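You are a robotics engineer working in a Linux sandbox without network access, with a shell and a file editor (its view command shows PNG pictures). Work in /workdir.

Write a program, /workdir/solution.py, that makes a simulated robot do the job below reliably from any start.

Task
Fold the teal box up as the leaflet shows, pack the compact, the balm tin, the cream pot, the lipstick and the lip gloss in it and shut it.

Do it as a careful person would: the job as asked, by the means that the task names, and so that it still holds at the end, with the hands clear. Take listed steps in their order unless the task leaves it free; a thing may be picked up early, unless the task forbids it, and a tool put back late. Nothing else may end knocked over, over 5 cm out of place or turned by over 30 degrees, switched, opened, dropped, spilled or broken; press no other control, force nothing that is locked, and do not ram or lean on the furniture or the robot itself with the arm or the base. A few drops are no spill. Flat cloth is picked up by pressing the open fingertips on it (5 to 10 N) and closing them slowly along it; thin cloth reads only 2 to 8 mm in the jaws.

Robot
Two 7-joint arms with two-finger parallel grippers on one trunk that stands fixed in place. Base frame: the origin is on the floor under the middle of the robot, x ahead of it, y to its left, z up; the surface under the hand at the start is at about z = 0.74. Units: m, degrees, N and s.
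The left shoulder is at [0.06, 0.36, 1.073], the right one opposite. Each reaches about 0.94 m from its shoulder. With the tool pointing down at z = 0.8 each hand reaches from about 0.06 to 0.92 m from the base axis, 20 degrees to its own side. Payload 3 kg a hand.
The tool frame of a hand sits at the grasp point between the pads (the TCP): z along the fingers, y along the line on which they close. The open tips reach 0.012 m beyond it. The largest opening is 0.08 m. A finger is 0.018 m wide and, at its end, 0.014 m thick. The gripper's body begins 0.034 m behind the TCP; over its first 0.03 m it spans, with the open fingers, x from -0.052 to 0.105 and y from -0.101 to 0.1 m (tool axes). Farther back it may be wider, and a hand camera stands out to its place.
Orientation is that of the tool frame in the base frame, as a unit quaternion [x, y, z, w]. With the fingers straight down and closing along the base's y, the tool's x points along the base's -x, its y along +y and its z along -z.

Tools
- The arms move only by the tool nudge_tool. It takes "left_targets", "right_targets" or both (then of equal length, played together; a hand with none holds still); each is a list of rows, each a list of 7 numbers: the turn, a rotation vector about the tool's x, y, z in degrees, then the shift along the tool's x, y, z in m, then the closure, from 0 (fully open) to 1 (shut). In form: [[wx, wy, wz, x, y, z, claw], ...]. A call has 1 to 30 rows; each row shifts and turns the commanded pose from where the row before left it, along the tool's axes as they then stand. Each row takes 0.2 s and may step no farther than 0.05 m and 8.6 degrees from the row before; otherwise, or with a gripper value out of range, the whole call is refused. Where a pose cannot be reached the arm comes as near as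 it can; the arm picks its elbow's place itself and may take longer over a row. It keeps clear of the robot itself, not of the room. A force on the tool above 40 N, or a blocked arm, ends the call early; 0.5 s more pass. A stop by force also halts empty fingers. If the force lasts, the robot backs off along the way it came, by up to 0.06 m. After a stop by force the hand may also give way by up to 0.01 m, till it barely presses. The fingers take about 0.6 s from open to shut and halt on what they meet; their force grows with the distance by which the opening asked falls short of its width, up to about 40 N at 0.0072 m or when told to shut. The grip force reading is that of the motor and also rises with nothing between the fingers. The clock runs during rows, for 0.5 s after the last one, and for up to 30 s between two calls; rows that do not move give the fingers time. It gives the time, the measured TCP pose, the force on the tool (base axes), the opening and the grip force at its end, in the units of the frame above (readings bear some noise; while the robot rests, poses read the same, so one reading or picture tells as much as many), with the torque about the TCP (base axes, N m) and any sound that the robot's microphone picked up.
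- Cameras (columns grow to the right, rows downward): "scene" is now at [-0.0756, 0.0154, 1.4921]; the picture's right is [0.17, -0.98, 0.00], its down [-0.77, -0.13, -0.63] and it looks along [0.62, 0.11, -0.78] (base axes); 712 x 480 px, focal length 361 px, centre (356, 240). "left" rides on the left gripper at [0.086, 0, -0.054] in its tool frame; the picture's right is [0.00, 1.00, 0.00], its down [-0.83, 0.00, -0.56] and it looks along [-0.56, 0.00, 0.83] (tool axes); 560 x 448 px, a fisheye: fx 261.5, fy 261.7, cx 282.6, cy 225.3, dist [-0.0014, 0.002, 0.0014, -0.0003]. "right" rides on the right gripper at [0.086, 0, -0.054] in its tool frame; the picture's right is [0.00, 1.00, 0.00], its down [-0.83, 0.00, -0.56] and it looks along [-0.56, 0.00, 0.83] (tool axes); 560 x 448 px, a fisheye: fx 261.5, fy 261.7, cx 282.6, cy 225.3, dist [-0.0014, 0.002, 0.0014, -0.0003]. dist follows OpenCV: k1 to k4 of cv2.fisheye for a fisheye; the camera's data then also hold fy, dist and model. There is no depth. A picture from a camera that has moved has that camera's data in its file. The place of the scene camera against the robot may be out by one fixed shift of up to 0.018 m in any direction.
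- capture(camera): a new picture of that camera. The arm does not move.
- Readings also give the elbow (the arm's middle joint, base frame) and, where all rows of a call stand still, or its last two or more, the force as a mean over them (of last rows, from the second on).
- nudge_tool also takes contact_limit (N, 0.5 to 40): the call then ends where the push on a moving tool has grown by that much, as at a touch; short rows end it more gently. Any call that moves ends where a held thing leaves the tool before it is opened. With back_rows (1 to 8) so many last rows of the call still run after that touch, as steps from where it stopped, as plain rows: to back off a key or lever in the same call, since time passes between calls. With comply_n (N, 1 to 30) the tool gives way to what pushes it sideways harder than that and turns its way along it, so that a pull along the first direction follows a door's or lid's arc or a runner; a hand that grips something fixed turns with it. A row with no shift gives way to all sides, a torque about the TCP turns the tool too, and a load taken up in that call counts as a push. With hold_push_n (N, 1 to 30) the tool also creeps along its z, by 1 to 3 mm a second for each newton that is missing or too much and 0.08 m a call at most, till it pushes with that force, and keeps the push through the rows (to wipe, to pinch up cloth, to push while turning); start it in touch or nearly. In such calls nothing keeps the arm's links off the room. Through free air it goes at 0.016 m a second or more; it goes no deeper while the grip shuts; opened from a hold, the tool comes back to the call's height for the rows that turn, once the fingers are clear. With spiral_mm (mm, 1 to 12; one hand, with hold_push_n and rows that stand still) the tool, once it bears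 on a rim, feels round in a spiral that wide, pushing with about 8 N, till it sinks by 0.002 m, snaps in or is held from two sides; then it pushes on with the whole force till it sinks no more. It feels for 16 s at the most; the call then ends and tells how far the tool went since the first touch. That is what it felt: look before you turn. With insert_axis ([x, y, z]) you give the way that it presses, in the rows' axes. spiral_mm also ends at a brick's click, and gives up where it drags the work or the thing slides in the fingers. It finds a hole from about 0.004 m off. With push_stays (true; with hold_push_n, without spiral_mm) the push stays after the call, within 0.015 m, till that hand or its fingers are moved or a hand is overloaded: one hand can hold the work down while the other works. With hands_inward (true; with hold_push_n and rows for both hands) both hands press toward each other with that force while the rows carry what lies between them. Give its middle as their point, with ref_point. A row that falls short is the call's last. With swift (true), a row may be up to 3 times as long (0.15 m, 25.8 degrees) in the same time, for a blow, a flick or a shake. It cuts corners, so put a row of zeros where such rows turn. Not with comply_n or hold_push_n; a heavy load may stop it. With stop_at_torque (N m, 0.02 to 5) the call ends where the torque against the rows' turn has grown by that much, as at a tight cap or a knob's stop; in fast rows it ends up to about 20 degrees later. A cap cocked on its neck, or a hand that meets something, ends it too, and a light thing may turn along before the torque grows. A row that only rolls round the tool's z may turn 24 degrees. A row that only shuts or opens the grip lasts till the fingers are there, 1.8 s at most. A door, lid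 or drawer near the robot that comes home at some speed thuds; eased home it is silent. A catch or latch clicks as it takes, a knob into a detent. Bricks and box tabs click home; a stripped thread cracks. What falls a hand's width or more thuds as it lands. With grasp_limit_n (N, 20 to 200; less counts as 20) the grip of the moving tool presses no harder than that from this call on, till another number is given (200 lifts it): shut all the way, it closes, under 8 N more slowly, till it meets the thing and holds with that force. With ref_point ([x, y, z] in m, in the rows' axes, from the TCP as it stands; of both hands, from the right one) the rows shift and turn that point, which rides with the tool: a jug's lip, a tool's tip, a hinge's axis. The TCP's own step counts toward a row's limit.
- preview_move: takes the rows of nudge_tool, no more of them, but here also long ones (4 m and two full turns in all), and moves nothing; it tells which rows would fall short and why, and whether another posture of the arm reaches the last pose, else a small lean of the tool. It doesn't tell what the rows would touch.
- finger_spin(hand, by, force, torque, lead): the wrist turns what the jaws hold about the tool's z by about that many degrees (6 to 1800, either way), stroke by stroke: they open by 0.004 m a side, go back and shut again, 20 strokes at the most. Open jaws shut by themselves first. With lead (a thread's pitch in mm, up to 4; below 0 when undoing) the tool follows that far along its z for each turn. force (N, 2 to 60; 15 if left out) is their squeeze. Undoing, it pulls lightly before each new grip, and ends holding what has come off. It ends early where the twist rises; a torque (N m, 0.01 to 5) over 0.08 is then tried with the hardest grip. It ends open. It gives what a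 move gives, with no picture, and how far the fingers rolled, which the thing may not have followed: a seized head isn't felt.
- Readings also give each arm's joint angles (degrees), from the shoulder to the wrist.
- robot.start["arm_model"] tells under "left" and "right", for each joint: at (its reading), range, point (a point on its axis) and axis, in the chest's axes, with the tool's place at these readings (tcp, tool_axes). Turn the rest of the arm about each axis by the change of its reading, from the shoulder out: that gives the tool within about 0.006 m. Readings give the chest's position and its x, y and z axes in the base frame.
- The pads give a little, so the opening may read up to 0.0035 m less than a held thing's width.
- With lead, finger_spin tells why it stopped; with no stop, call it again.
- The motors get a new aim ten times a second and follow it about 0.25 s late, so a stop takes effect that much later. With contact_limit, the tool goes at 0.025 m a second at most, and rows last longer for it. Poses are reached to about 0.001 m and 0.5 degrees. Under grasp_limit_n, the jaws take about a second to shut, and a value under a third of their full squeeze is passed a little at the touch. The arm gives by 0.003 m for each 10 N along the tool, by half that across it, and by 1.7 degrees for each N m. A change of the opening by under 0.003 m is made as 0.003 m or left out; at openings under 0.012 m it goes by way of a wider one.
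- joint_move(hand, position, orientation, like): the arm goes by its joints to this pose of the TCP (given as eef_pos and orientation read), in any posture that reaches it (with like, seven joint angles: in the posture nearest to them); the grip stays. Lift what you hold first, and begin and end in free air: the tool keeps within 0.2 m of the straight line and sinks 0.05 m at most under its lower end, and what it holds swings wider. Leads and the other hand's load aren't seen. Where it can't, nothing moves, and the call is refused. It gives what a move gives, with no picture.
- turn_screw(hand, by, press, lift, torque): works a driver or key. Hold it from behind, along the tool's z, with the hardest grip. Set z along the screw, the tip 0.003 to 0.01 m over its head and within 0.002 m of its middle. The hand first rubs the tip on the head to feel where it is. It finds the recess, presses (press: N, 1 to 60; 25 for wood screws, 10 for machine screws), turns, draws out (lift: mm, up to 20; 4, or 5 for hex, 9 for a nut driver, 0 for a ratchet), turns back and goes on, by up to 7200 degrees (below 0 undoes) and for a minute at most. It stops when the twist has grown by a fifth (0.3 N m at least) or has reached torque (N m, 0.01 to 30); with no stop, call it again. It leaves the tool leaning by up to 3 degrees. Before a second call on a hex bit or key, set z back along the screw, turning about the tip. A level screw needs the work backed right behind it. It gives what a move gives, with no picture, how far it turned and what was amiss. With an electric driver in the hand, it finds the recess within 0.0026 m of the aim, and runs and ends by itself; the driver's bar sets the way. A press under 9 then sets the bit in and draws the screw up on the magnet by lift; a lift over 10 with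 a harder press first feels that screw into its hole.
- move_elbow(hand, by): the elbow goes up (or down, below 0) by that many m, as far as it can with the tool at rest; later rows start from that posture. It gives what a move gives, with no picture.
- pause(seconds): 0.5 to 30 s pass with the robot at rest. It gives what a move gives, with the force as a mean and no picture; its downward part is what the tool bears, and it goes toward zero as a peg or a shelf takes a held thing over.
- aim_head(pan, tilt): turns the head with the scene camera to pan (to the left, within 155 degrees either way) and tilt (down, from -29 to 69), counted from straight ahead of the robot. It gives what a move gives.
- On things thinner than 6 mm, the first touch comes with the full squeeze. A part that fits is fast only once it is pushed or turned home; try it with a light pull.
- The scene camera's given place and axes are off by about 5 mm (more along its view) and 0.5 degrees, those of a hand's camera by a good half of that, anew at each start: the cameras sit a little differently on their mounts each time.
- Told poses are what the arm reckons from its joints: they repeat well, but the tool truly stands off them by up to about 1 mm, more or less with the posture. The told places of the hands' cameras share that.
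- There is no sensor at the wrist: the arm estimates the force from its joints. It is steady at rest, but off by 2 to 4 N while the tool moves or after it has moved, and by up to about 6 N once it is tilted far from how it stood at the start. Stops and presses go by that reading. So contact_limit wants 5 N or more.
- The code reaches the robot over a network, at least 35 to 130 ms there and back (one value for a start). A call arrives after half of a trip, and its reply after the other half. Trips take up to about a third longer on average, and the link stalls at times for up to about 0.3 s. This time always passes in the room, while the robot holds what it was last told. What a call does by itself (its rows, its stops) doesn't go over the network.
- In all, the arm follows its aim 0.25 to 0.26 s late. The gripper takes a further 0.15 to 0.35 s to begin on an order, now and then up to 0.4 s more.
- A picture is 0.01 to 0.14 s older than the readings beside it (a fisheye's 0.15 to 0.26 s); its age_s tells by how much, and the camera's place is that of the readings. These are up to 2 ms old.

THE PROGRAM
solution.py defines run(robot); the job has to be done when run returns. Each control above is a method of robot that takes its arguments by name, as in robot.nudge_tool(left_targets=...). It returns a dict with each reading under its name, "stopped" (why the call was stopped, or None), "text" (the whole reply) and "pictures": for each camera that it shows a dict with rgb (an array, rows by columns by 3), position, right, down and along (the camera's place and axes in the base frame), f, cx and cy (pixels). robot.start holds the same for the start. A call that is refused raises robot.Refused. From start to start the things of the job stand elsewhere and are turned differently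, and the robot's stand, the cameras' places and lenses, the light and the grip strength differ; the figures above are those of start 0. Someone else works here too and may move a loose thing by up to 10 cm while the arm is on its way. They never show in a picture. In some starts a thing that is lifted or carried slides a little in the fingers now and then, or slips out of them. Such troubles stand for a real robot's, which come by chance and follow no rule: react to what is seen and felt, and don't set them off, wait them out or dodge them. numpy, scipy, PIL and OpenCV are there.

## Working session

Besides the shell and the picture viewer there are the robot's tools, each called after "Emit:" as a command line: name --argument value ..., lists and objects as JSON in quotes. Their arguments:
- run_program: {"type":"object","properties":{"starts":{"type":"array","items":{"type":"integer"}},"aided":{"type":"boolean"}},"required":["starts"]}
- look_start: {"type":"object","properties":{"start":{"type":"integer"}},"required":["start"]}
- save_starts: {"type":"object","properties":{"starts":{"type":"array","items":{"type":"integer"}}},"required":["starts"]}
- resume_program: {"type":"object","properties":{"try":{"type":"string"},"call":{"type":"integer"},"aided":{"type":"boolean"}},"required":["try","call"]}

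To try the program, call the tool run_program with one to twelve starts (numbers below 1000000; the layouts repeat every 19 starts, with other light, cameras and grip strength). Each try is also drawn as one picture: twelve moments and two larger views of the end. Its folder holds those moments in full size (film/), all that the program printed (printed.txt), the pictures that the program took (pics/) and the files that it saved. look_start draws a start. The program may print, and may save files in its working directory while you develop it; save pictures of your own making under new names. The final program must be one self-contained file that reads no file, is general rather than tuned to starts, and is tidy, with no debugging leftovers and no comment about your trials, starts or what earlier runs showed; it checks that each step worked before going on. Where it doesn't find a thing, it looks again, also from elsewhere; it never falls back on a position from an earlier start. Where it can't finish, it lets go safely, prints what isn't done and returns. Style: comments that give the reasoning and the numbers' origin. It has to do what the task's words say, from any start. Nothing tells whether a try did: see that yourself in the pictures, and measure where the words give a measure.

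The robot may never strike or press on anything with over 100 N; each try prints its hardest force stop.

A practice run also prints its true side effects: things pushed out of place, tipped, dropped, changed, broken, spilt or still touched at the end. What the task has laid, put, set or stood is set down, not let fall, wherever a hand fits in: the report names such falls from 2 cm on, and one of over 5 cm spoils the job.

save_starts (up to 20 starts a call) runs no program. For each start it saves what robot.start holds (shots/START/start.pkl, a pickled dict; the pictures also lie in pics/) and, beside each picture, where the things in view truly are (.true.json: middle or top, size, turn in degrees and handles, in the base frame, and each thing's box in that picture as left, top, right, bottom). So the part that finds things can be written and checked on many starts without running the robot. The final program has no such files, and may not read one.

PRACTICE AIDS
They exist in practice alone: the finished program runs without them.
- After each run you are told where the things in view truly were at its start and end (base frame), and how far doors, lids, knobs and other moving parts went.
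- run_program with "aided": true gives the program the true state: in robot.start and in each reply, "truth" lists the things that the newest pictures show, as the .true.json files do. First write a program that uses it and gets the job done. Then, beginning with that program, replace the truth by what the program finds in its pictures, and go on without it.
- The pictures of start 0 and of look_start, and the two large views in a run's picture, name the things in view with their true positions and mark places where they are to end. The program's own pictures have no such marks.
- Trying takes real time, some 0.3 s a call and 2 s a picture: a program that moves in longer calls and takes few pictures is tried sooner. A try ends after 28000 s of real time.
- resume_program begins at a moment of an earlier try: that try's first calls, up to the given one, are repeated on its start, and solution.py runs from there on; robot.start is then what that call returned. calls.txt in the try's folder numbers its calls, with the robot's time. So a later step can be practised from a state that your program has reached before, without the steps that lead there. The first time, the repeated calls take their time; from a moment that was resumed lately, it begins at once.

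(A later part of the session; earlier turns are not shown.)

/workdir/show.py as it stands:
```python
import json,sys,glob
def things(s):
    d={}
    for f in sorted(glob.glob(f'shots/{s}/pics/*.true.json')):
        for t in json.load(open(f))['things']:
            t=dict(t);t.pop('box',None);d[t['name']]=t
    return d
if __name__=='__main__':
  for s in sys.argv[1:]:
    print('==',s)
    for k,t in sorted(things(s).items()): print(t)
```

View /workdir/m.png

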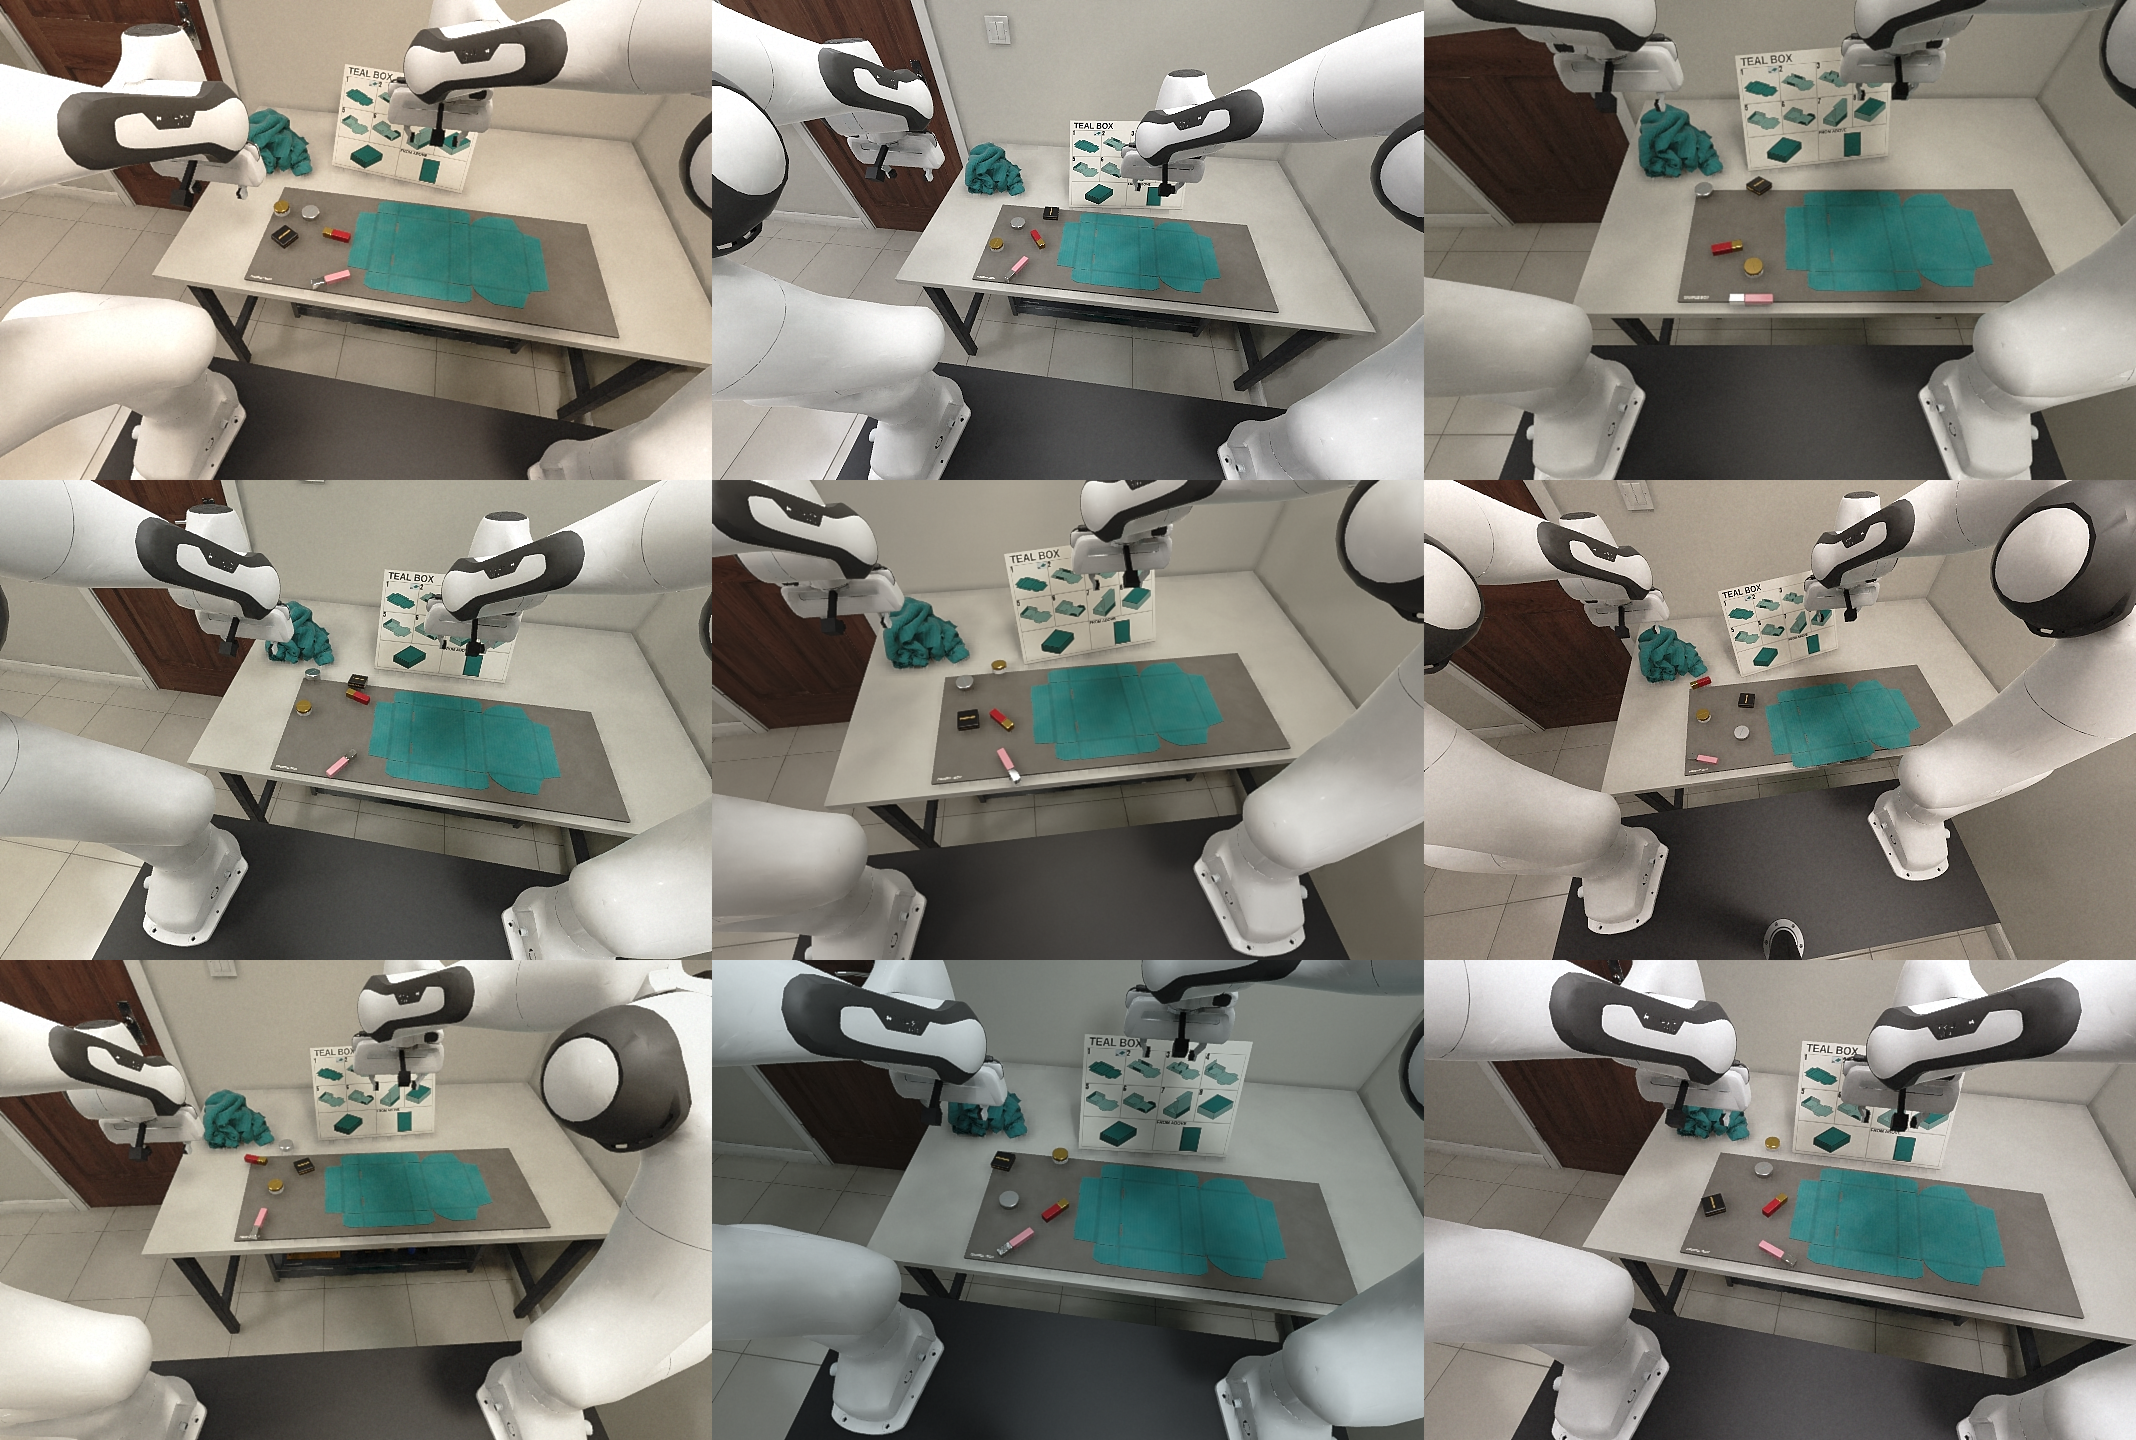

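View /workdir/m2.png

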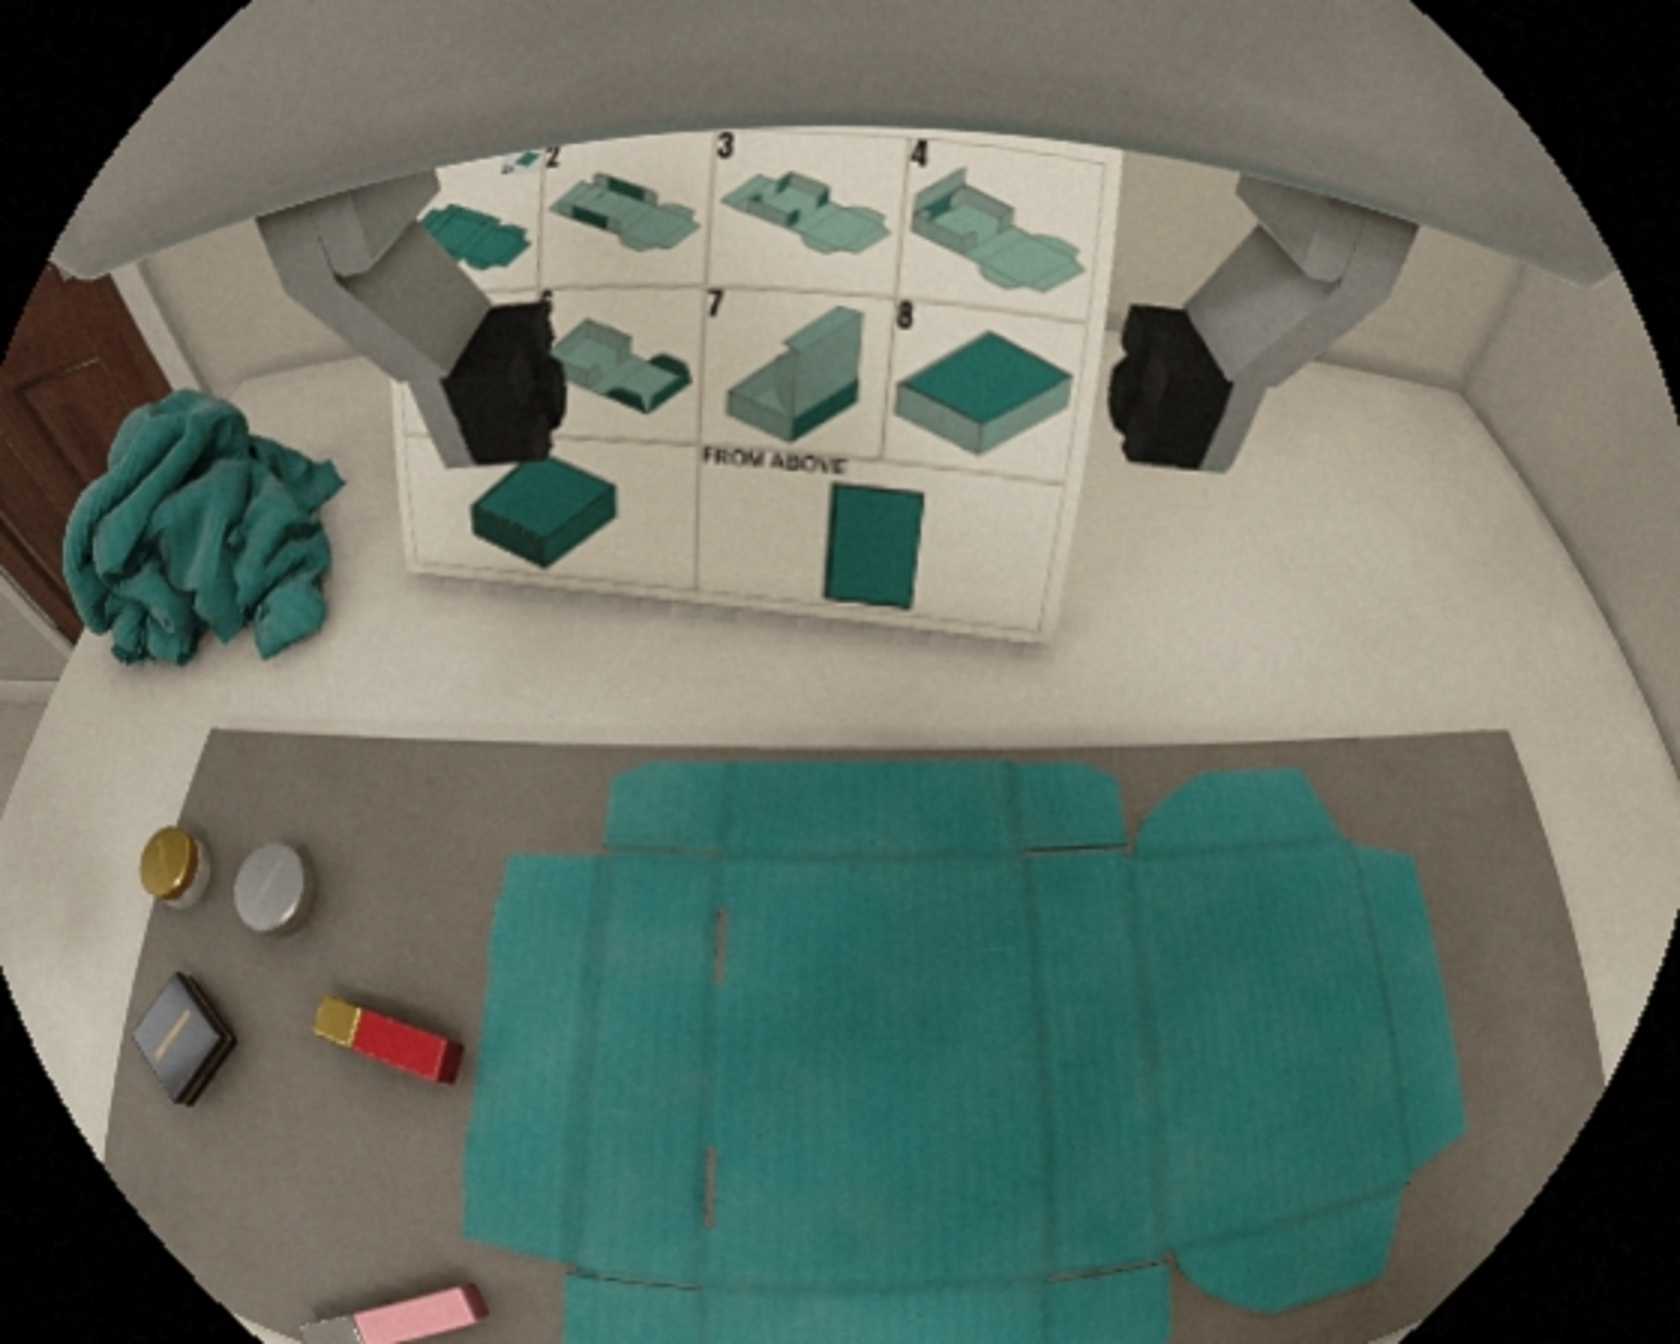

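```bash
cd /workdir; python3 -c "
from show import *
import pickle, numpy as np
allp={}
for s in range(19):
    d=things(s); st=pickle.load(open(f'shots/{s}/start.pkl','rb'))
    b=d['teal box'];k=d.get('kit board')
    print(s,b['centre'],b['size'],b['yaw'],'board',k and (k['centre'],k['size'],k['yaw']),'leaf',[(d[n]['centre'],d[n]['yaw']) for n in d if 'leaflet' in n])
    a=np.radians(b['yaw']-180);R=np.array([[np.cos(a),-np.sin(a),0],[np.sin(a),np.cos(a),0],[0,0,1]])
    f=lambda p:(np.round((np.array(p)-b['centre'])@R*1000)).astype(int).tolist()
    print('    ',[(n,f(d[n]['centre']),d[n].get('tilt')) for n in d if 'box' not in n and 'centre' in d[n]])
    for n,t in d.items():
        if 'pivot' in t and 'teal' in n: allp.setdefault(n,[]).append((f(t['centre']),f(t['pivot']),[f(h) for h in t.get('handles',[])],t['shut_open']))
for n in allp: print(n,allp[n][0])
"
```

```text
0 [0.538, -0.044, 0.749] [0.202, 0.149, 0.002] 180.0 board ([0.53, -0.055, 0.744], [0.88, 0.34, 0.008], -90.0) leaf []
     [('compact', [-36, 365, 8], 0), ('balm tin', [58, 318, 8], 0), ('cream pot', [60, 403, 11], 0), ('lipstick', [-8, 228, 9], 0), ('lip gloss', [-147, 213, 8], 0), ('kit board', [-8, -11, -5], 0)]
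1 [0.588, -0.044, 0.749] [0.202, 0.149, 0.002] 180.0 board ([0.58, -0.055, 0.744], [0.88, 0.34, 0.008], -90.0) leaf []
     [('compact', [126, 237, 8], 0), ('balm tin', [59, 343, 8], 0), ('cream pot', [-47, 388, 11], 0), ('lipstick', [-5, 260, 9], 0), ('lip gloss', [-131, 301, 8], 0), ('kit board', [-8, -11, -5], 0)]
2 [0.438, -0.194, 0.749] [0.202, 0.149, 0.002] -180.0 board ([0.43, -0.205, 0.744], [0.88, 0.34, 0.008], -90.0) leaf [([0.802, -0.098, 0.873], -82.0)]
     [('compact', [169, 255, 7], 11), ('balm tin', [150, 406, 8], 0), ('cream pot', [-98, 259, 11], 0), ('lipstick', [-40, 326, 9], 0), ('lip gloss', [-177, 261, 8], 0), ('kit board', [-8, -11, -5], 0)]
3 [0.483, -0.13, 0.749] [0.202, 0.149, 0.002] -179.0 board ([0.475, -0.141, 0.744], [0.88, 0.34, 0.008], -89.0) leaf [([0.823, -0.128, 0.873], -89.0)]
     [('compact', [166, 249, 8], 16), ('balm tin', [175, 398, 6], 15), ('cream pot', [29, 390, 11], 0), ('lipstick', [99, 240, 9], 0), ('lip gloss', [-136, 247, 8], 0), ('kit board', [-8, -11, -5], 0)]
4 [0.488, -0.144, 0.749] [0.202, 0.149, 0.002] -180.0 board ([0.48, -0.155, 0.744], [0.88, 0.34, 0.008], -90.0) leaf [([0.801, -0.141, 0.873], -82.0)]
     [('compact', [-8, 350, 8], 0), ('balm tin', [122, 366, 8], 0), ('cream pot', [175, 271, 8], 15), ('lipstick', [-20, 263, 9], 0), ('lip gloss', [-155, 246, 8], 0), ('kit board', [-8, -11, -5], 0), ('teal t-shirt', [309, 512, 35], None)]
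5 [0.391, -0.217, 0.749] [0.202, 0.149, 0.002] -178.0 board ([0.43, -0.205, 0.744], [0.88, 0.34, 0.008], -90.0) leaf [([0.777, -0.137, 0.873], -75.0)]
     [('compact', [126, 243, 8], 0), ('balm tin', [-5, 272, 8], 0), ('cream pot', [84, 393, 11], 0), ('lipstick', [238, 401, 6], 12), ('lip gloss', [-75, 400, 8], 0), ('teal t-shirt', [374, 522, 35], None), ('kit board', [39, 11, -5], 0)]
6 [0.638, -0.144, 0.749] [0.202, 0.149, 0.002] -180.0 board ([0.63, -0.155, 0.744], [0.88, 0.34, 0.008], -90.0) leaf []
     [('compact', [96, 251, 8], 0), ('balm tin', [212, 319, 0], 0), ('cream pot', [6, 332, 11], 0), ('lipstick', [133, 410, 9], 0), ('lip gloss', [-129, 365, 8], 0), ('kit board', [-8, -11, -5], 0)]
7 [0.438, -0.144, 0.749] [0.202, 0.149, 0.002] -180.0 board ([0.43, -0.155, 0.744], [0.88, 0.34, 0.008], -90.0) leaf [([0.749, -0.144, 0.873], -87.0)]
     [('compact', [117, 404, 8], 0), ('balm tin', [-12, 357, 8], 0), ('cream pot', [154, 250, 11], 0), ('lipstick', [-27, 236, 9], 0), ('lip gloss', [-128, 315, 8], 0), ('kit board', [-8, -11, -5], 0)]
8 [0.488, -0.094, 0.749] [0.202, 0.149, 0.002] -180.0 board ([0.48, -0.105, 0.744], [0.88, 0.34, 0.008], -90.0) leaf []
     [('compact', [-37, 388, 8], 0), ('balm tin', [104, 287, 8], 0), ('cream pot', [216, 285, 3], 0), ('lipstick', [-10, 233, 9], 0), ('lip gloss', [-148, 200, 8], 0), ('kit board', [-8, -11, -5], 0)]
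9 [0.488, -0.044, 0.749] [0.202, 0.149, 0.002] -180.0 board ([0.48, -0.055, 0.744], [0.88, 0.34, 0.008], -90.0) leaf []
     [('compact', [-32, 397, 8], 0), ('balm tin', [-44, 286, 8], 0), ('cream pot', [128, 228, 11], 0), ('lipstick', [-17, 207, 9], 0), ('lip gloss', [-138, 247, 8], 0), ('kit board', [-8, -11, -5], 0)]
10 [0.488, -0.244, 0.749] [0.202, 0.149, 0.002] -180.0 board ([0.48, -0.255, 0.744], [0.88, 0.34, 0.008], -90.0) leaf []
     [('compact', [-11, 273, 8], 0), ('balm tin', [134, 380, 8], 0), ('cream pot', [211, 281, 3], 0), ('lipstick', [-49, 384, 9], 0), ('lip gloss', [-123, 319, 8], 0), ('kit board', [-8, -11, -5], 0), ('teal t-shirt', [309, 512, 35], None)]
11 [0.485, -0.183, 0.749] [0.202, 0.149, 0.002] 179.0 board ([0.477, -0.194, 0.744], [0.88, 0.34, 0.008], -91.0) leaf [([0.821, -0.158, 0.873], -107.0)]
     [('compact', [144, 398, 8], 0), ('balm tin', [54, 376, 8], 0), ('cream pot', [102, 217, 11], 0), ('lipstick', [-66, 229, 9], 0), ('lip gloss', [-121, 348, 8], 0), ('kit board', [-8, -11, -5], 0)]
12 [0.538, -0.244, 0.749] [0.202, 0.149, 0.002] -180.0 board ([0.53, -0.255, 0.744], [0.88, 0.34, 0.008], -90.0) leaf [([0.851, -0.202, 0.873], -86.0)]
     [('compact', [85, 377, 8], 0), ('balm tin', [12, 410, 8], 0), ('cream pot', [-14, 227, 11], 0), ('lipstick', [-28, 317, 9], 0), ('lip gloss', [-167, 311, 8], 0), ('kit board', [-8, -11, -5], 0)]
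13 [0.507, -0.12, 0.749] [0.202, 0.149, 0.002] -169.0 board ([0.53, -0.105, 0.744], [0.88, 0.34, 0.008], -90.0) leaf []
     [('compact', [94, 326, 8], 0), ('balm tin', [262, 388, 8], 0), ('cream pot', [173, 415, 11], 0), ('lipstick', [227, 282, 9], 0), ('lip gloss', [-40, 380, 8], 0), ('kit board', [25, 10, -5], 0)]
14 [0.489, -0.077, 0.749] [0.202, 0.149, 0.002] -180.0 board ([0.481, -0.088, 0.744], [0.88, 0.34, 0.008], -90.0) leaf []
     [('compact', [-45, 368, 8], 0), ('balm tin', [34, 380, 8], 0), ('cream pot', [126, 288, 11], 0), ('lipstick', [64, 217, 9], 0), ('lip gloss', [-126, 259, 8], 0), ('kit board', [-8, -11, -5], 0), ('teal t-shirt', [308, 495, 35], None)]
15 [0.634, -0.166, 0.749] [0.202, 0.149, 0.002] 168.0 board ([0.63, -0.105, 0.744], [0.88, 0.34, 0.008], -90.0) leaf []
     [('compact', [-76, 453, 8], 0), ('balm tin', [-60, 234, 8], 0), ('cream pot', [23, 372, 11], 0), ('lipstick', [145, 373, 1], 0), ('lip gloss', [-180, 194, 8], 0), ('kit board', [-17, 59, -5], 0)]
16 [0.635, -0.137, 0.749] [0.202, 0.149, 0.002] -180.0 board ([0.628, -0.149, 0.744], [0.88, 0.34, 0.008], -90.0) leaf []
     [('compact', [25, 313, 8], 0), ('balm tin', [138, 404, 8], 0), ('cream pot', [173, 267, 8], 16), ('lipstick', [-92, 281, 9], 0), ('lip gloss', [-127, 377, 8], 0), ('kit board', [-7, -12, -5], 0)]
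17 [0.638, -0.144, 0.749] [0.202, 0.149, 0.002] -180.0 board ([0.63, -0.155, 0.744], [0.88, 0.34, 0.008], -90.0) leaf []
     [('compact', [-29, 392, 8], 0), ('balm tin', [184, 291, 5], 11), ('cream pot', [48, 371, 11], 0), ('lipstick', [26, 264, 9], 0), ('lip gloss', [-177, 268, 8], 0), ('kit board', [-8, -11, -5], 0)]
18 [0.638, -0.144, 0.749] [0.202, 0.149, 0.002] -180.0 board ([0.63, -0.155, 0.744], [0.88, 0.34, 0.008], -90.0) leaf [([0.931, -0.179, 0.873], -87.0)]
     [('compact', [124, 236, 8], 0), ('balm tin', [125, 419, 8], 0), ('cream pot', [183, 324, 7], 12), ('lipstick', [-39, 367, 9], 0), ('lip gloss', [-147, 348, 8], 0), ('kit board', [-8, -11, -5], 0)]
teal box left side ([127, 0, 0], [101, 0, 0], [], [90.0, 0.0])
teal box front wall ([0, 101, 0], [0, 75, 0], [], [90.0, 0.0])
teal box left front ear ([127, 102, 0], [127, 72, 0], [[116, 124, 0]], [90.0, 0.0])
teal box wall top ([0, 129, 0], [0, 127, 0], [], [90.0, 0.0])
teal box back wall ([0, -101, 0], [0, -74, 0], [], [90.0, 0.0])
teal box left back ear ([127, -100, 0], [127, -72, 0], [[116, -121, 0]], [90.0, 0.0])
teal box inner wall ([0, 157, 0], [0, 132, 0], [[0, 175, 0]], [90.0, 0.0])
teal box right side ([-127, 0, 0], [-101, 0, 0], [], [90.0, 0.0])
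teal box lid ([0, -198, 0], [0, -126, 0], [], [90.0, 0.0])
teal box right back ear ([-127, -100, 0], [-127, -72, 0], [[-122, -121, 0]], [90.0, 0.0])
teal box left lid wing ([118, -201, 0], [98, -198, 0], [[135, -214, 0]], [90.0, 0.0])
teal box right lid wing ([-118, -201, 0], [-97, -198, 0], [[-134, -214, 0]], [90.0, 0.0])
teal box right front ear ([-127, 101, 0], [-128, 72, 0], [[-124, 124, 0]], [90.0, 0.0])
```

```bash
cd /workdir; pip list 2>/dev/null | head -30; mkdir -p dev; cat > dev/lib0.py <<'E'
import numpy as np, time, cv2
from scipy.spatial.transform import Rotation as Rot
def frame(z, x=None, y=None):
    z=np.array(z,float); z/=np.linalg.norm(z)
    if x is not None:
        x=np.array(x,float); x-=z*(x@z); x/=np.linalg.norm(x); y=np.cross(z,x)
    else:
        y=np.array(y,float); y-=z*(y@z); y/=np.linalg.norm(y); x=np.cross(y,z)
    return np.column_stack([x,y,z])
def rows_to(p0,R0,p1,R1,c,step=0.045,turn=8.0):
    w=Rot.from_matrix(R0.T@R1).as_rotvec()
    n=int(max(1,np.ceil(np.linalg.norm(p1-p0)/step),np.ceil(np.degrees(np.linalg.norm(w))/turn)))
    out=[];R=R0
    for i in range(n):
        out.append([*np.degrees(w/n),*(R.T@(p1-p0)/n),c]); R=R@Rot.from_rotvec(w/n).as_matrix()
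    return [[float(v) for v in r] for r in out]
def pose(r,h): return np.array(r[h+'_eef_pos']),Rot.from_quat(r[h+'_orientation']).as_matrix()
E
cat dev/lib0.py > solution.py; cat >> solution.py <<'E'
def run(robot):
    r=robot.start
    def go(h,p,R,c=0):
        nonlocal r
        t=time.time()
        r=robot.nudge_tool(**{h+'_targets':rows_to(*pose(r,h),np.array(p,float),R,c)})
        print(h,r[h+'_eef_pos'],r['stopped'],list(r['pictures']),round(time.time()-t,2),r['clock'])
    print([m for m in dir(robot) if not m.startswith('_')])
    # leaflet
    for y in (-0.04,-0.24):
        go('right',[0.62,y,1.0],frame([0.15,0,-1],x=[-1,0,0]))
        r=robot.capture(camera='right')
    print(r['text']); print(r.keys()); print(str(r.get('truth'))[:600])
    go('right',[0.45,-0.1,1.0],frame([0,0,-1],x=[-1,0,0]),1)
    print(r['text'])
    r=robot.capture(camera='right')
    go('right',[0.42,-0.25,0.95],frame([-0.56,0,-0.83],x=[-1,0,0]),0)
    r=robot.capture(camera='right')
    go('right',[0.40,-0.12,0.90],frame([-0.56,0,-0.83],x=[-1,0,0]),0)
    r=robot.capture(camera='right')
    go('right',[0.40,-0.35,0.90],frame([-0.56,0,-0.83],x=[-1,0,0]),0)
    r=robot.capture(camera='right')
    go('right',[0.45,-0.1,1.0],frame([0,0,-1],x=[0,-1,0]),1)
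    go('left',[0.45,0.03,0.93],frame([0,-0.83,-0.56],x=[0,1,-1]),0)
    r=robot.capture(camera='left')
    r=robot.capture(camera='scene')
E
```

```text
(no output)
```

Emit:
run_program --starts '[7]' --aided true

```text
start 7: the program crashed; ended at 1 s after 2 calls; force stops 0; side effects: none; picture: runs/002_start7/film.png
truly, at the start (base frame, m): teal box middle [0.438, -0.144, 0.749], turned -180.0 degrees; compact middle [0.555, 0.26, 0.757], turned 81.0 degrees; teal box inside top [0.438, -0.145, 0.75], turned -180.0 degrees; balm tin middle [0.426, 0.213, 0.757], turned 107.0 degrees; cream pot middle [0.592, 0.106, 0.76], turned -16.0 degrees; lipstick middle [0.411, 0.092, 0.758], turned 139.0 degrees; lip gloss middle [0.31, 0.171, 0.757], turned 138.0 degrees; flat box leaflet middle [0.749, -0.144, 0.873], turned -87.0 degrees; teal box left side middle [0.565, -0.144, 0.749], turned to 0.0 degrees (shut 90.0, open 0.0); teal box left front ear middle [0.565, -0.042, 0.749], turned to -0.0 degrees (shut 90.0, open 0.0); teal box left back ear middle [0.565, -0.244, 0.749], turned to 0.0 degrees (shut 90.0, open 0.0); teal box front wall middle [0.438, -0.043, 0.749], turned to -0.0 degrees (shut 90.0, open 0.0); kit board middle [0.43, -0.155, 0.744], turned -90.0 degrees; teal box inner wall middle [0.438, 0.013, 0.749], turned to -0.0 degrees (shut 90.0, open 0.0); teal box wall top middle [0.438, -0.015, 0.749], turned to -0.0 degrees (shut 90.0, open 0.0); teal box back wall middle [0.438, -0.244, 0.749], turned to -0.0 degrees (shut 90.0, open 0.0)
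truly, at the end (base frame, m): teal box middle [0.438, -0.144, 0.749], turned -180.0 degrees; compact middle [0.555, 0.26, 0.757], turned 81.0 degrees; teal box inside top [0.438, -0.145, 0.75], turned -180.0 degrees; balm tin middle [0.426, 0.213, 0.757], turned 107.0 degrees; cream pot middle [0.592, 0.106, 0.76], turned -16.0 degrees; lipstick middle [0.411, 0.092, 0.758], turned 139.0 degrees; lip gloss middle [0.31, 0.171, 0.757], turned 138.0 degrees; flat box leaflet middle [0.749, -0.144, 0.873], turned -87.0 degrees; teal box left front ear middle [0.565, -0.042, 0.749], turned to -0.0 degrees (shut 90.0, open 0.0); teal box left side middle [0.565, -0.144, 0.749], turned to 0.0 degrees (shut 90.0, open 0.0); teal box front wall middle [0.438, -0.043, 0.749], turned to -0.0 degrees (shut 90.0, open 0.0); teal box wall top middle [0.438, -0.015, 0.749], turned to -0.0 degrees (shut 90.0, open 0.0); teal box inner wall middle [0.438, 0.013, 0.749], turned to -0.0 degrees (shut 90.0, open 0.0); teal box left back ear middle [0.565, -0.244, 0.749], turned to 0.0 degrees (shut 90.0, open 0.0); kit board middle [0.43, -0.155, 0.744], turned -90.0 degrees; teal box back wall middle [0.438, -0.244, 0.749], turned to -0.0 degrees (shut 90.0, open 0.0)
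truly, parts that move: teal box left side turns from 90 (shut) to 0 (open) degrees: 0 at the start, 0 to 0 on the way, 0 at the end; teal box left front ear turns from 90 (shut) to 0 (open) degrees: -0 at the start, -0 to -0 on the way, -0 at the end; teal box left back ear turns from 90 (shut) to 0 (open) degrees: 0 at the start, 0 to 0 on the way, 0 at the end; teal box front wall turns from 90 (shut) to 0 (open) degrees: -0 at the start, -0 to -0 on the way, -0 at the end; teal box inner wall turns from 90 (shut) to 0 (open) degrees: -0 at the start, -0 to -0 on the way, -0 at the end; teal box wall top turns from 90 (shut) to 0 (open) degrees: -0 at the start, -0 to -0 on the way, -0 at the end; teal box back wall turns from 90 (shut) to 0 (open) degrees: -0 at the start, -0 to -0 on the way, -0 at the end
['Refused', 'start']
right [0.6194, -0.0405, 0.9999] None [] 0.95 1.2
Traceback (most recent call last):
  File "solution.py", line 28, in run
    go('right',[0.62,y,1.0],frame([0.15,0,-1],x=[-1,0,0]))
    ~~^^^^^^^^^^^^^^^^^^^^^^^^^^^^^^^^^^^^^^^^^^^^^^^^^^^^
  File "solution.py", line 23, in go
    r=robot.nudge_tool(**{h+'_targets':rows_to(*pose(r,h),np.array(p,float),R,c)})
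                                                ~~~~^^^^^
  File "solution.py", line 17, in pose
    def pose(r,h): return np.array(r[h+'_eef_pos']),Rot.from_quat(r[h+'_orientation']).as_matrix()
                                   ~^^^^^^^^^^^^^^
KeyError: 'right_eef_pos'
```

```bash
cd /workdir; sed -i 's/r=robot.capture/c=robot.capture/; s/print(r\[.text.\]); print(r.keys()); print(str(r.get(.truth.))\[:600\])/print(c["text"],c.keys(),str(c.get("truth"))[:300])/' solution.py; python3 -c "
import scipy,cv2,numpy;print(scipy.__version__,cv2.__version__,numpy.__version__)
import importlib
for m in ['matplotlib','numba','sklearn','skimage']:
    print(m, importlib.util.find_spec(m) is not None)"
```

```text
1.16.1 4.12.0 2.3.5
matplotlib False
numba False
sklearn False
skimage False
```

Emit:
run_program --starts '[7]' --aided true

```text
start 7: the program ran to its end; ended at 19 s after 16 calls; force stops 0; side effects: none; picture: runs/003_start7/film.png
truly, at the start (base frame, m): teal box middle [0.438, -0.144, 0.749], turned -180.0 degrees; compact middle [0.555, 0.26, 0.757], turned 81.0 degrees; teal box inside top [0.438, -0.145, 0.75], turned -180.0 degrees; balm tin middle [0.426, 0.213, 0.757], turned 107.0 degrees; cream pot middle [0.592, 0.106, 0.76], turned -16.0 degrees; lipstick middle [0.411, 0.092, 0.758], turned 139.0 degrees; lip gloss middle [0.31, 0.171, 0.757], turned 138.0 degrees; flat box leaflet middle [0.749, -0.144, 0.873], turned -87.0 degrees; teal box left side middle [0.565, -0.144, 0.749], turned to 0.0 degrees (shut 90.0, open 0.0); teal box left front ear middle [0.565, -0.042, 0.749], turned to -0.0 degrees (shut 90.0, open 0.0); teal box left back ear middle [0.565, -0.244, 0.749], turned to 0.0 degrees (shut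 90.0, open 0.0); teal box front wall middle [0.438, -0.043, 0.749], turned to -0.0 degrees (shut 90.0, open 0.0); kit board middle [0.43, -0.155, 0.744], turned -90.0 degrees; teal box inner wall middle [0.438, 0.013, 0.749], turned to -0.0 degrees (shut 90.0, open 0.0); teal box wall top middle [0.438, -0.015, 0.749], turned to -0.0 degrees (shut 90.0, open 0.0); teal box back wall middle [0.438, -0.244, 0.749], turned to -0.0 degrees (shut 90.0, open 0.0)
truly, at the end (base frame, m): teal box middle [0.438, -0.144, 0.749], turned -180.0 degrees; compact middle [0.555, 0.26, 0.757], turned 81.0 degrees; teal box inside top [0.438, -0.145, 0.75], turned -180.0 degrees; balm tin middle [0.426, 0.213, 0.757], turned 107.0 degrees; cream pot middle [0.592, 0.106, 0.76], turned -16.0 degrees; lipstick middle [0.411, 0.092, 0.758], turned 139.0 degrees; lip gloss middle [0.31, 0.171, 0.757], turned 138.0 degrees; teal box inner wall middle [0.438, 0.013, 0.749], turned to -0.0 degrees (shut 90.0, open 0.0); teal box wall top middle [0.438, -0.015, 0.749], turned to -0.0 degrees (shut 90.0, open 0.0); teal box front wall middle [0.438, -0.043, 0.749], turned to -0.0 degrees (shut 90.0, open 0.0); teal box left front ear middle [0.565, -0.042, 0.749], turned to -0.0 degrees (shut 90.0, open 0.0); teal box right front ear middle [0.311, -0.042, 0.749], turned to -0.0 degrees (shut 90.0, open 0.0); kit board middle [0.43, -0.155, 0.744], turned -90.0 degrees; teal box left side middle [0.565, -0.144, 0.749], turned to 0.0 degrees (shut 90.0, open 0.0); teal box right side middle [0.311, -0.144, 0.749], turned to 0.0 degrees (shut 90.0, open 0.0); teal box back wall middle [0.438, -0.244, 0.749], turned to -0.0 degrees (shut 90.0, open 0.0)
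truly, parts that move: teal box left side turns from 90 (shut) to 0 (open) degrees: 0 at the start, 0 to 0 on the way, 0 at the end; teal box left front ear turns from 90 (shut) to 0 (open) degrees: -0 at the start, -0 to -0 on the way, -0 at the end; teal box left back ear turns from 90 (shut) to 0 (open) degrees: 0 at the start, 0 to 0 on the way, 0 at the end; teal box front wall turns from 90 (shut) to 0 (open) degrees: -0 at the start, -0 to -0 on the way, -0 at the end; teal box inner wall turns from 90 (shut) to 0 (open) degrees: -0 at the start, -0 to -0 on the way, -0 at the end; teal box wall top turns from 90 (shut) to 0 (open) degrees: -0 at the start, -0 to -0 on the way, -0 at the end; teal box back wall turns from 90 (shut) to 0 (open) degrees: -0 at the start, -0 to -0 on the way, -0 at the end; teal box left lid wing turns from 90 (shut) to 0 (open) degrees: 0 at the start, 0 to 0 on the way, 0 at the end
['Refused', 'start']
right [0.6195, -0.0411, 0.9999] None [] 1.65 2.0
right [0.6215, -0.2381, 1.0006] None [] 1.93 4.5
taken dict_keys(['stopped', 'text', 'taken', 'truth', 'pictures']) [{'name': 'teal box', 'centre': [0.438, -0.144, 0.749], 'size': [0.202, 0.149, 0.002], 'yaw': -180.0, 'tilt': 0, 'foot_top_z': [0.748, 0.75]}, {'name': 'compact', 'centre': [0.555, 0.26, 0.757], 'size': [0.054, 0.054, 0.018], 'yaw': 81.0, 'tilt': 0, 'foot_top_z': [0.748, 0.766]}, {'name': 'teal box 
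right [0.4495, -0.1017, 0.9998] None [] 2.14 7.1
clock: 7.1
left_eef_pos: [0.4379, 0.2813, 1.0306]
left_orientation: [0.0, 1.0, 0.0, 0.001]
left_wrist_force: [0.2, 0.1, -0.9]
left_wrist_torque: [-0.1, 0.08, 0.02]
left_opening: 0.08
left_gripper_force: 0.0
left_joint angles: [5.4, -25.9, 6.3, 151.2, 3.3, 54.4, 9.1]
left_elbow: [-0.005, 0.357, 1.393]
right_eef_pos: [0.4495, -0.1017, 0.9998]
right_orientation: [-0.001, 1.0, 0.002, 0.0]
right_wrist_force: [-0.1, -0.1, 1.4]
right_wrist_torque: [0.09, 0.11, -0.03]
right_opening: 0.0
right_gripper_force: 29.0
right_joint angles: [21.8, -8.5, 11.6, 139.5, 2.5, 48.8, 31.5]
right_elbow: [0.0851, -0.3322, 1.3971]
right joints allow a turn about the tool's z of: [90.0, -240.0]
chest position: [0.0, 0.0001, 1.0729]
chest axes: [[1.0, 0.0, 0.0], [0.0, 1.0, 0.0], [0.0, 0.0, 1.0]]
head pan, tilt: [7.4, 54.4]
right [0.4199, -0.251, 0.9516] None [] 1.27 8.9
right [0.4, -0.1196, 0.8985] None [] 1.16 10.5
right [0.3993, -0.3508, 0.8994] None [] 1.44 12.4
right [0.4509, -0.0981, 0.9993] None [] 2.27 15.6
left [0.4504, 0.0292, 0.9301] None [] 2.4 18.9
```

```bash
cd /workdir; ls runs/003_start7 runs/003_start7/*/; cat runs/003_start7/calls.txt | cut -c1-200 | head -4; cat > dev/mont.py <<'E'
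import sys
from PIL import Image, ImageDraw
# usage: mont.py out cols scale files...
out,cols,sc=sys.argv[1],int(sys.argv[2]),float(sys.argv[3]); fs=sys.argv[4:]
ims=[]
for f in fs:
    im=Image.open(f).convert('RGB')
    if f.endswith('left.png') or f.endswith('right.png'): im=im.rotate(180)
    im=im.resize((int(im.width*sc),int(im.height*sc)),Image.BICUBIC); ImageDraw.Draw(im).text((3,3),f.split('/')[-1],fill='yellow'); ims.append(im)
w=max(i.width for i in ims);h=max(i.height for i in ims)
W=Image.new('RGB',(w*cols,h*((len(ims)+cols-1)//cols)))
for i,im in enumerate(ims): W.paste(im,(w*(i%cols),h*(i//cols)))
W.save(out)
E
python3 dev/mont.py m.png 3 1.15 runs/003_start7/pics/*.png
```

```text
runs/003_start7:
calls.txt
film
film.png
pics
printed.txt
solution.py

runs/003_start7/film/:
00_0s.png
01_0s.png
02_7s.png
03_7s.png
04_12s.png
05_12s.png
06_19s.png
07_19s.png
08_19s.png
09_19s.png
10_19s.png
11_19s.png

runs/003_start7/pics/:
000_left.json
000_left.png
000_right.json
000_right.png
000_scene.json
000_scene.png
002_right.json
002_right.png
004_right.json
004_right.png
007_right.json
007_right.png
009_right.json
009_right.png
011_right.json
011_right.png
014_right.json
014_right.png
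018_left.json
018_left.png
019_scene.json
019_scene.png
1 2.0 s nudge_tool
2 2.1 s capture
3 4.5 s nudge_tool
4 4.6 s capture
```

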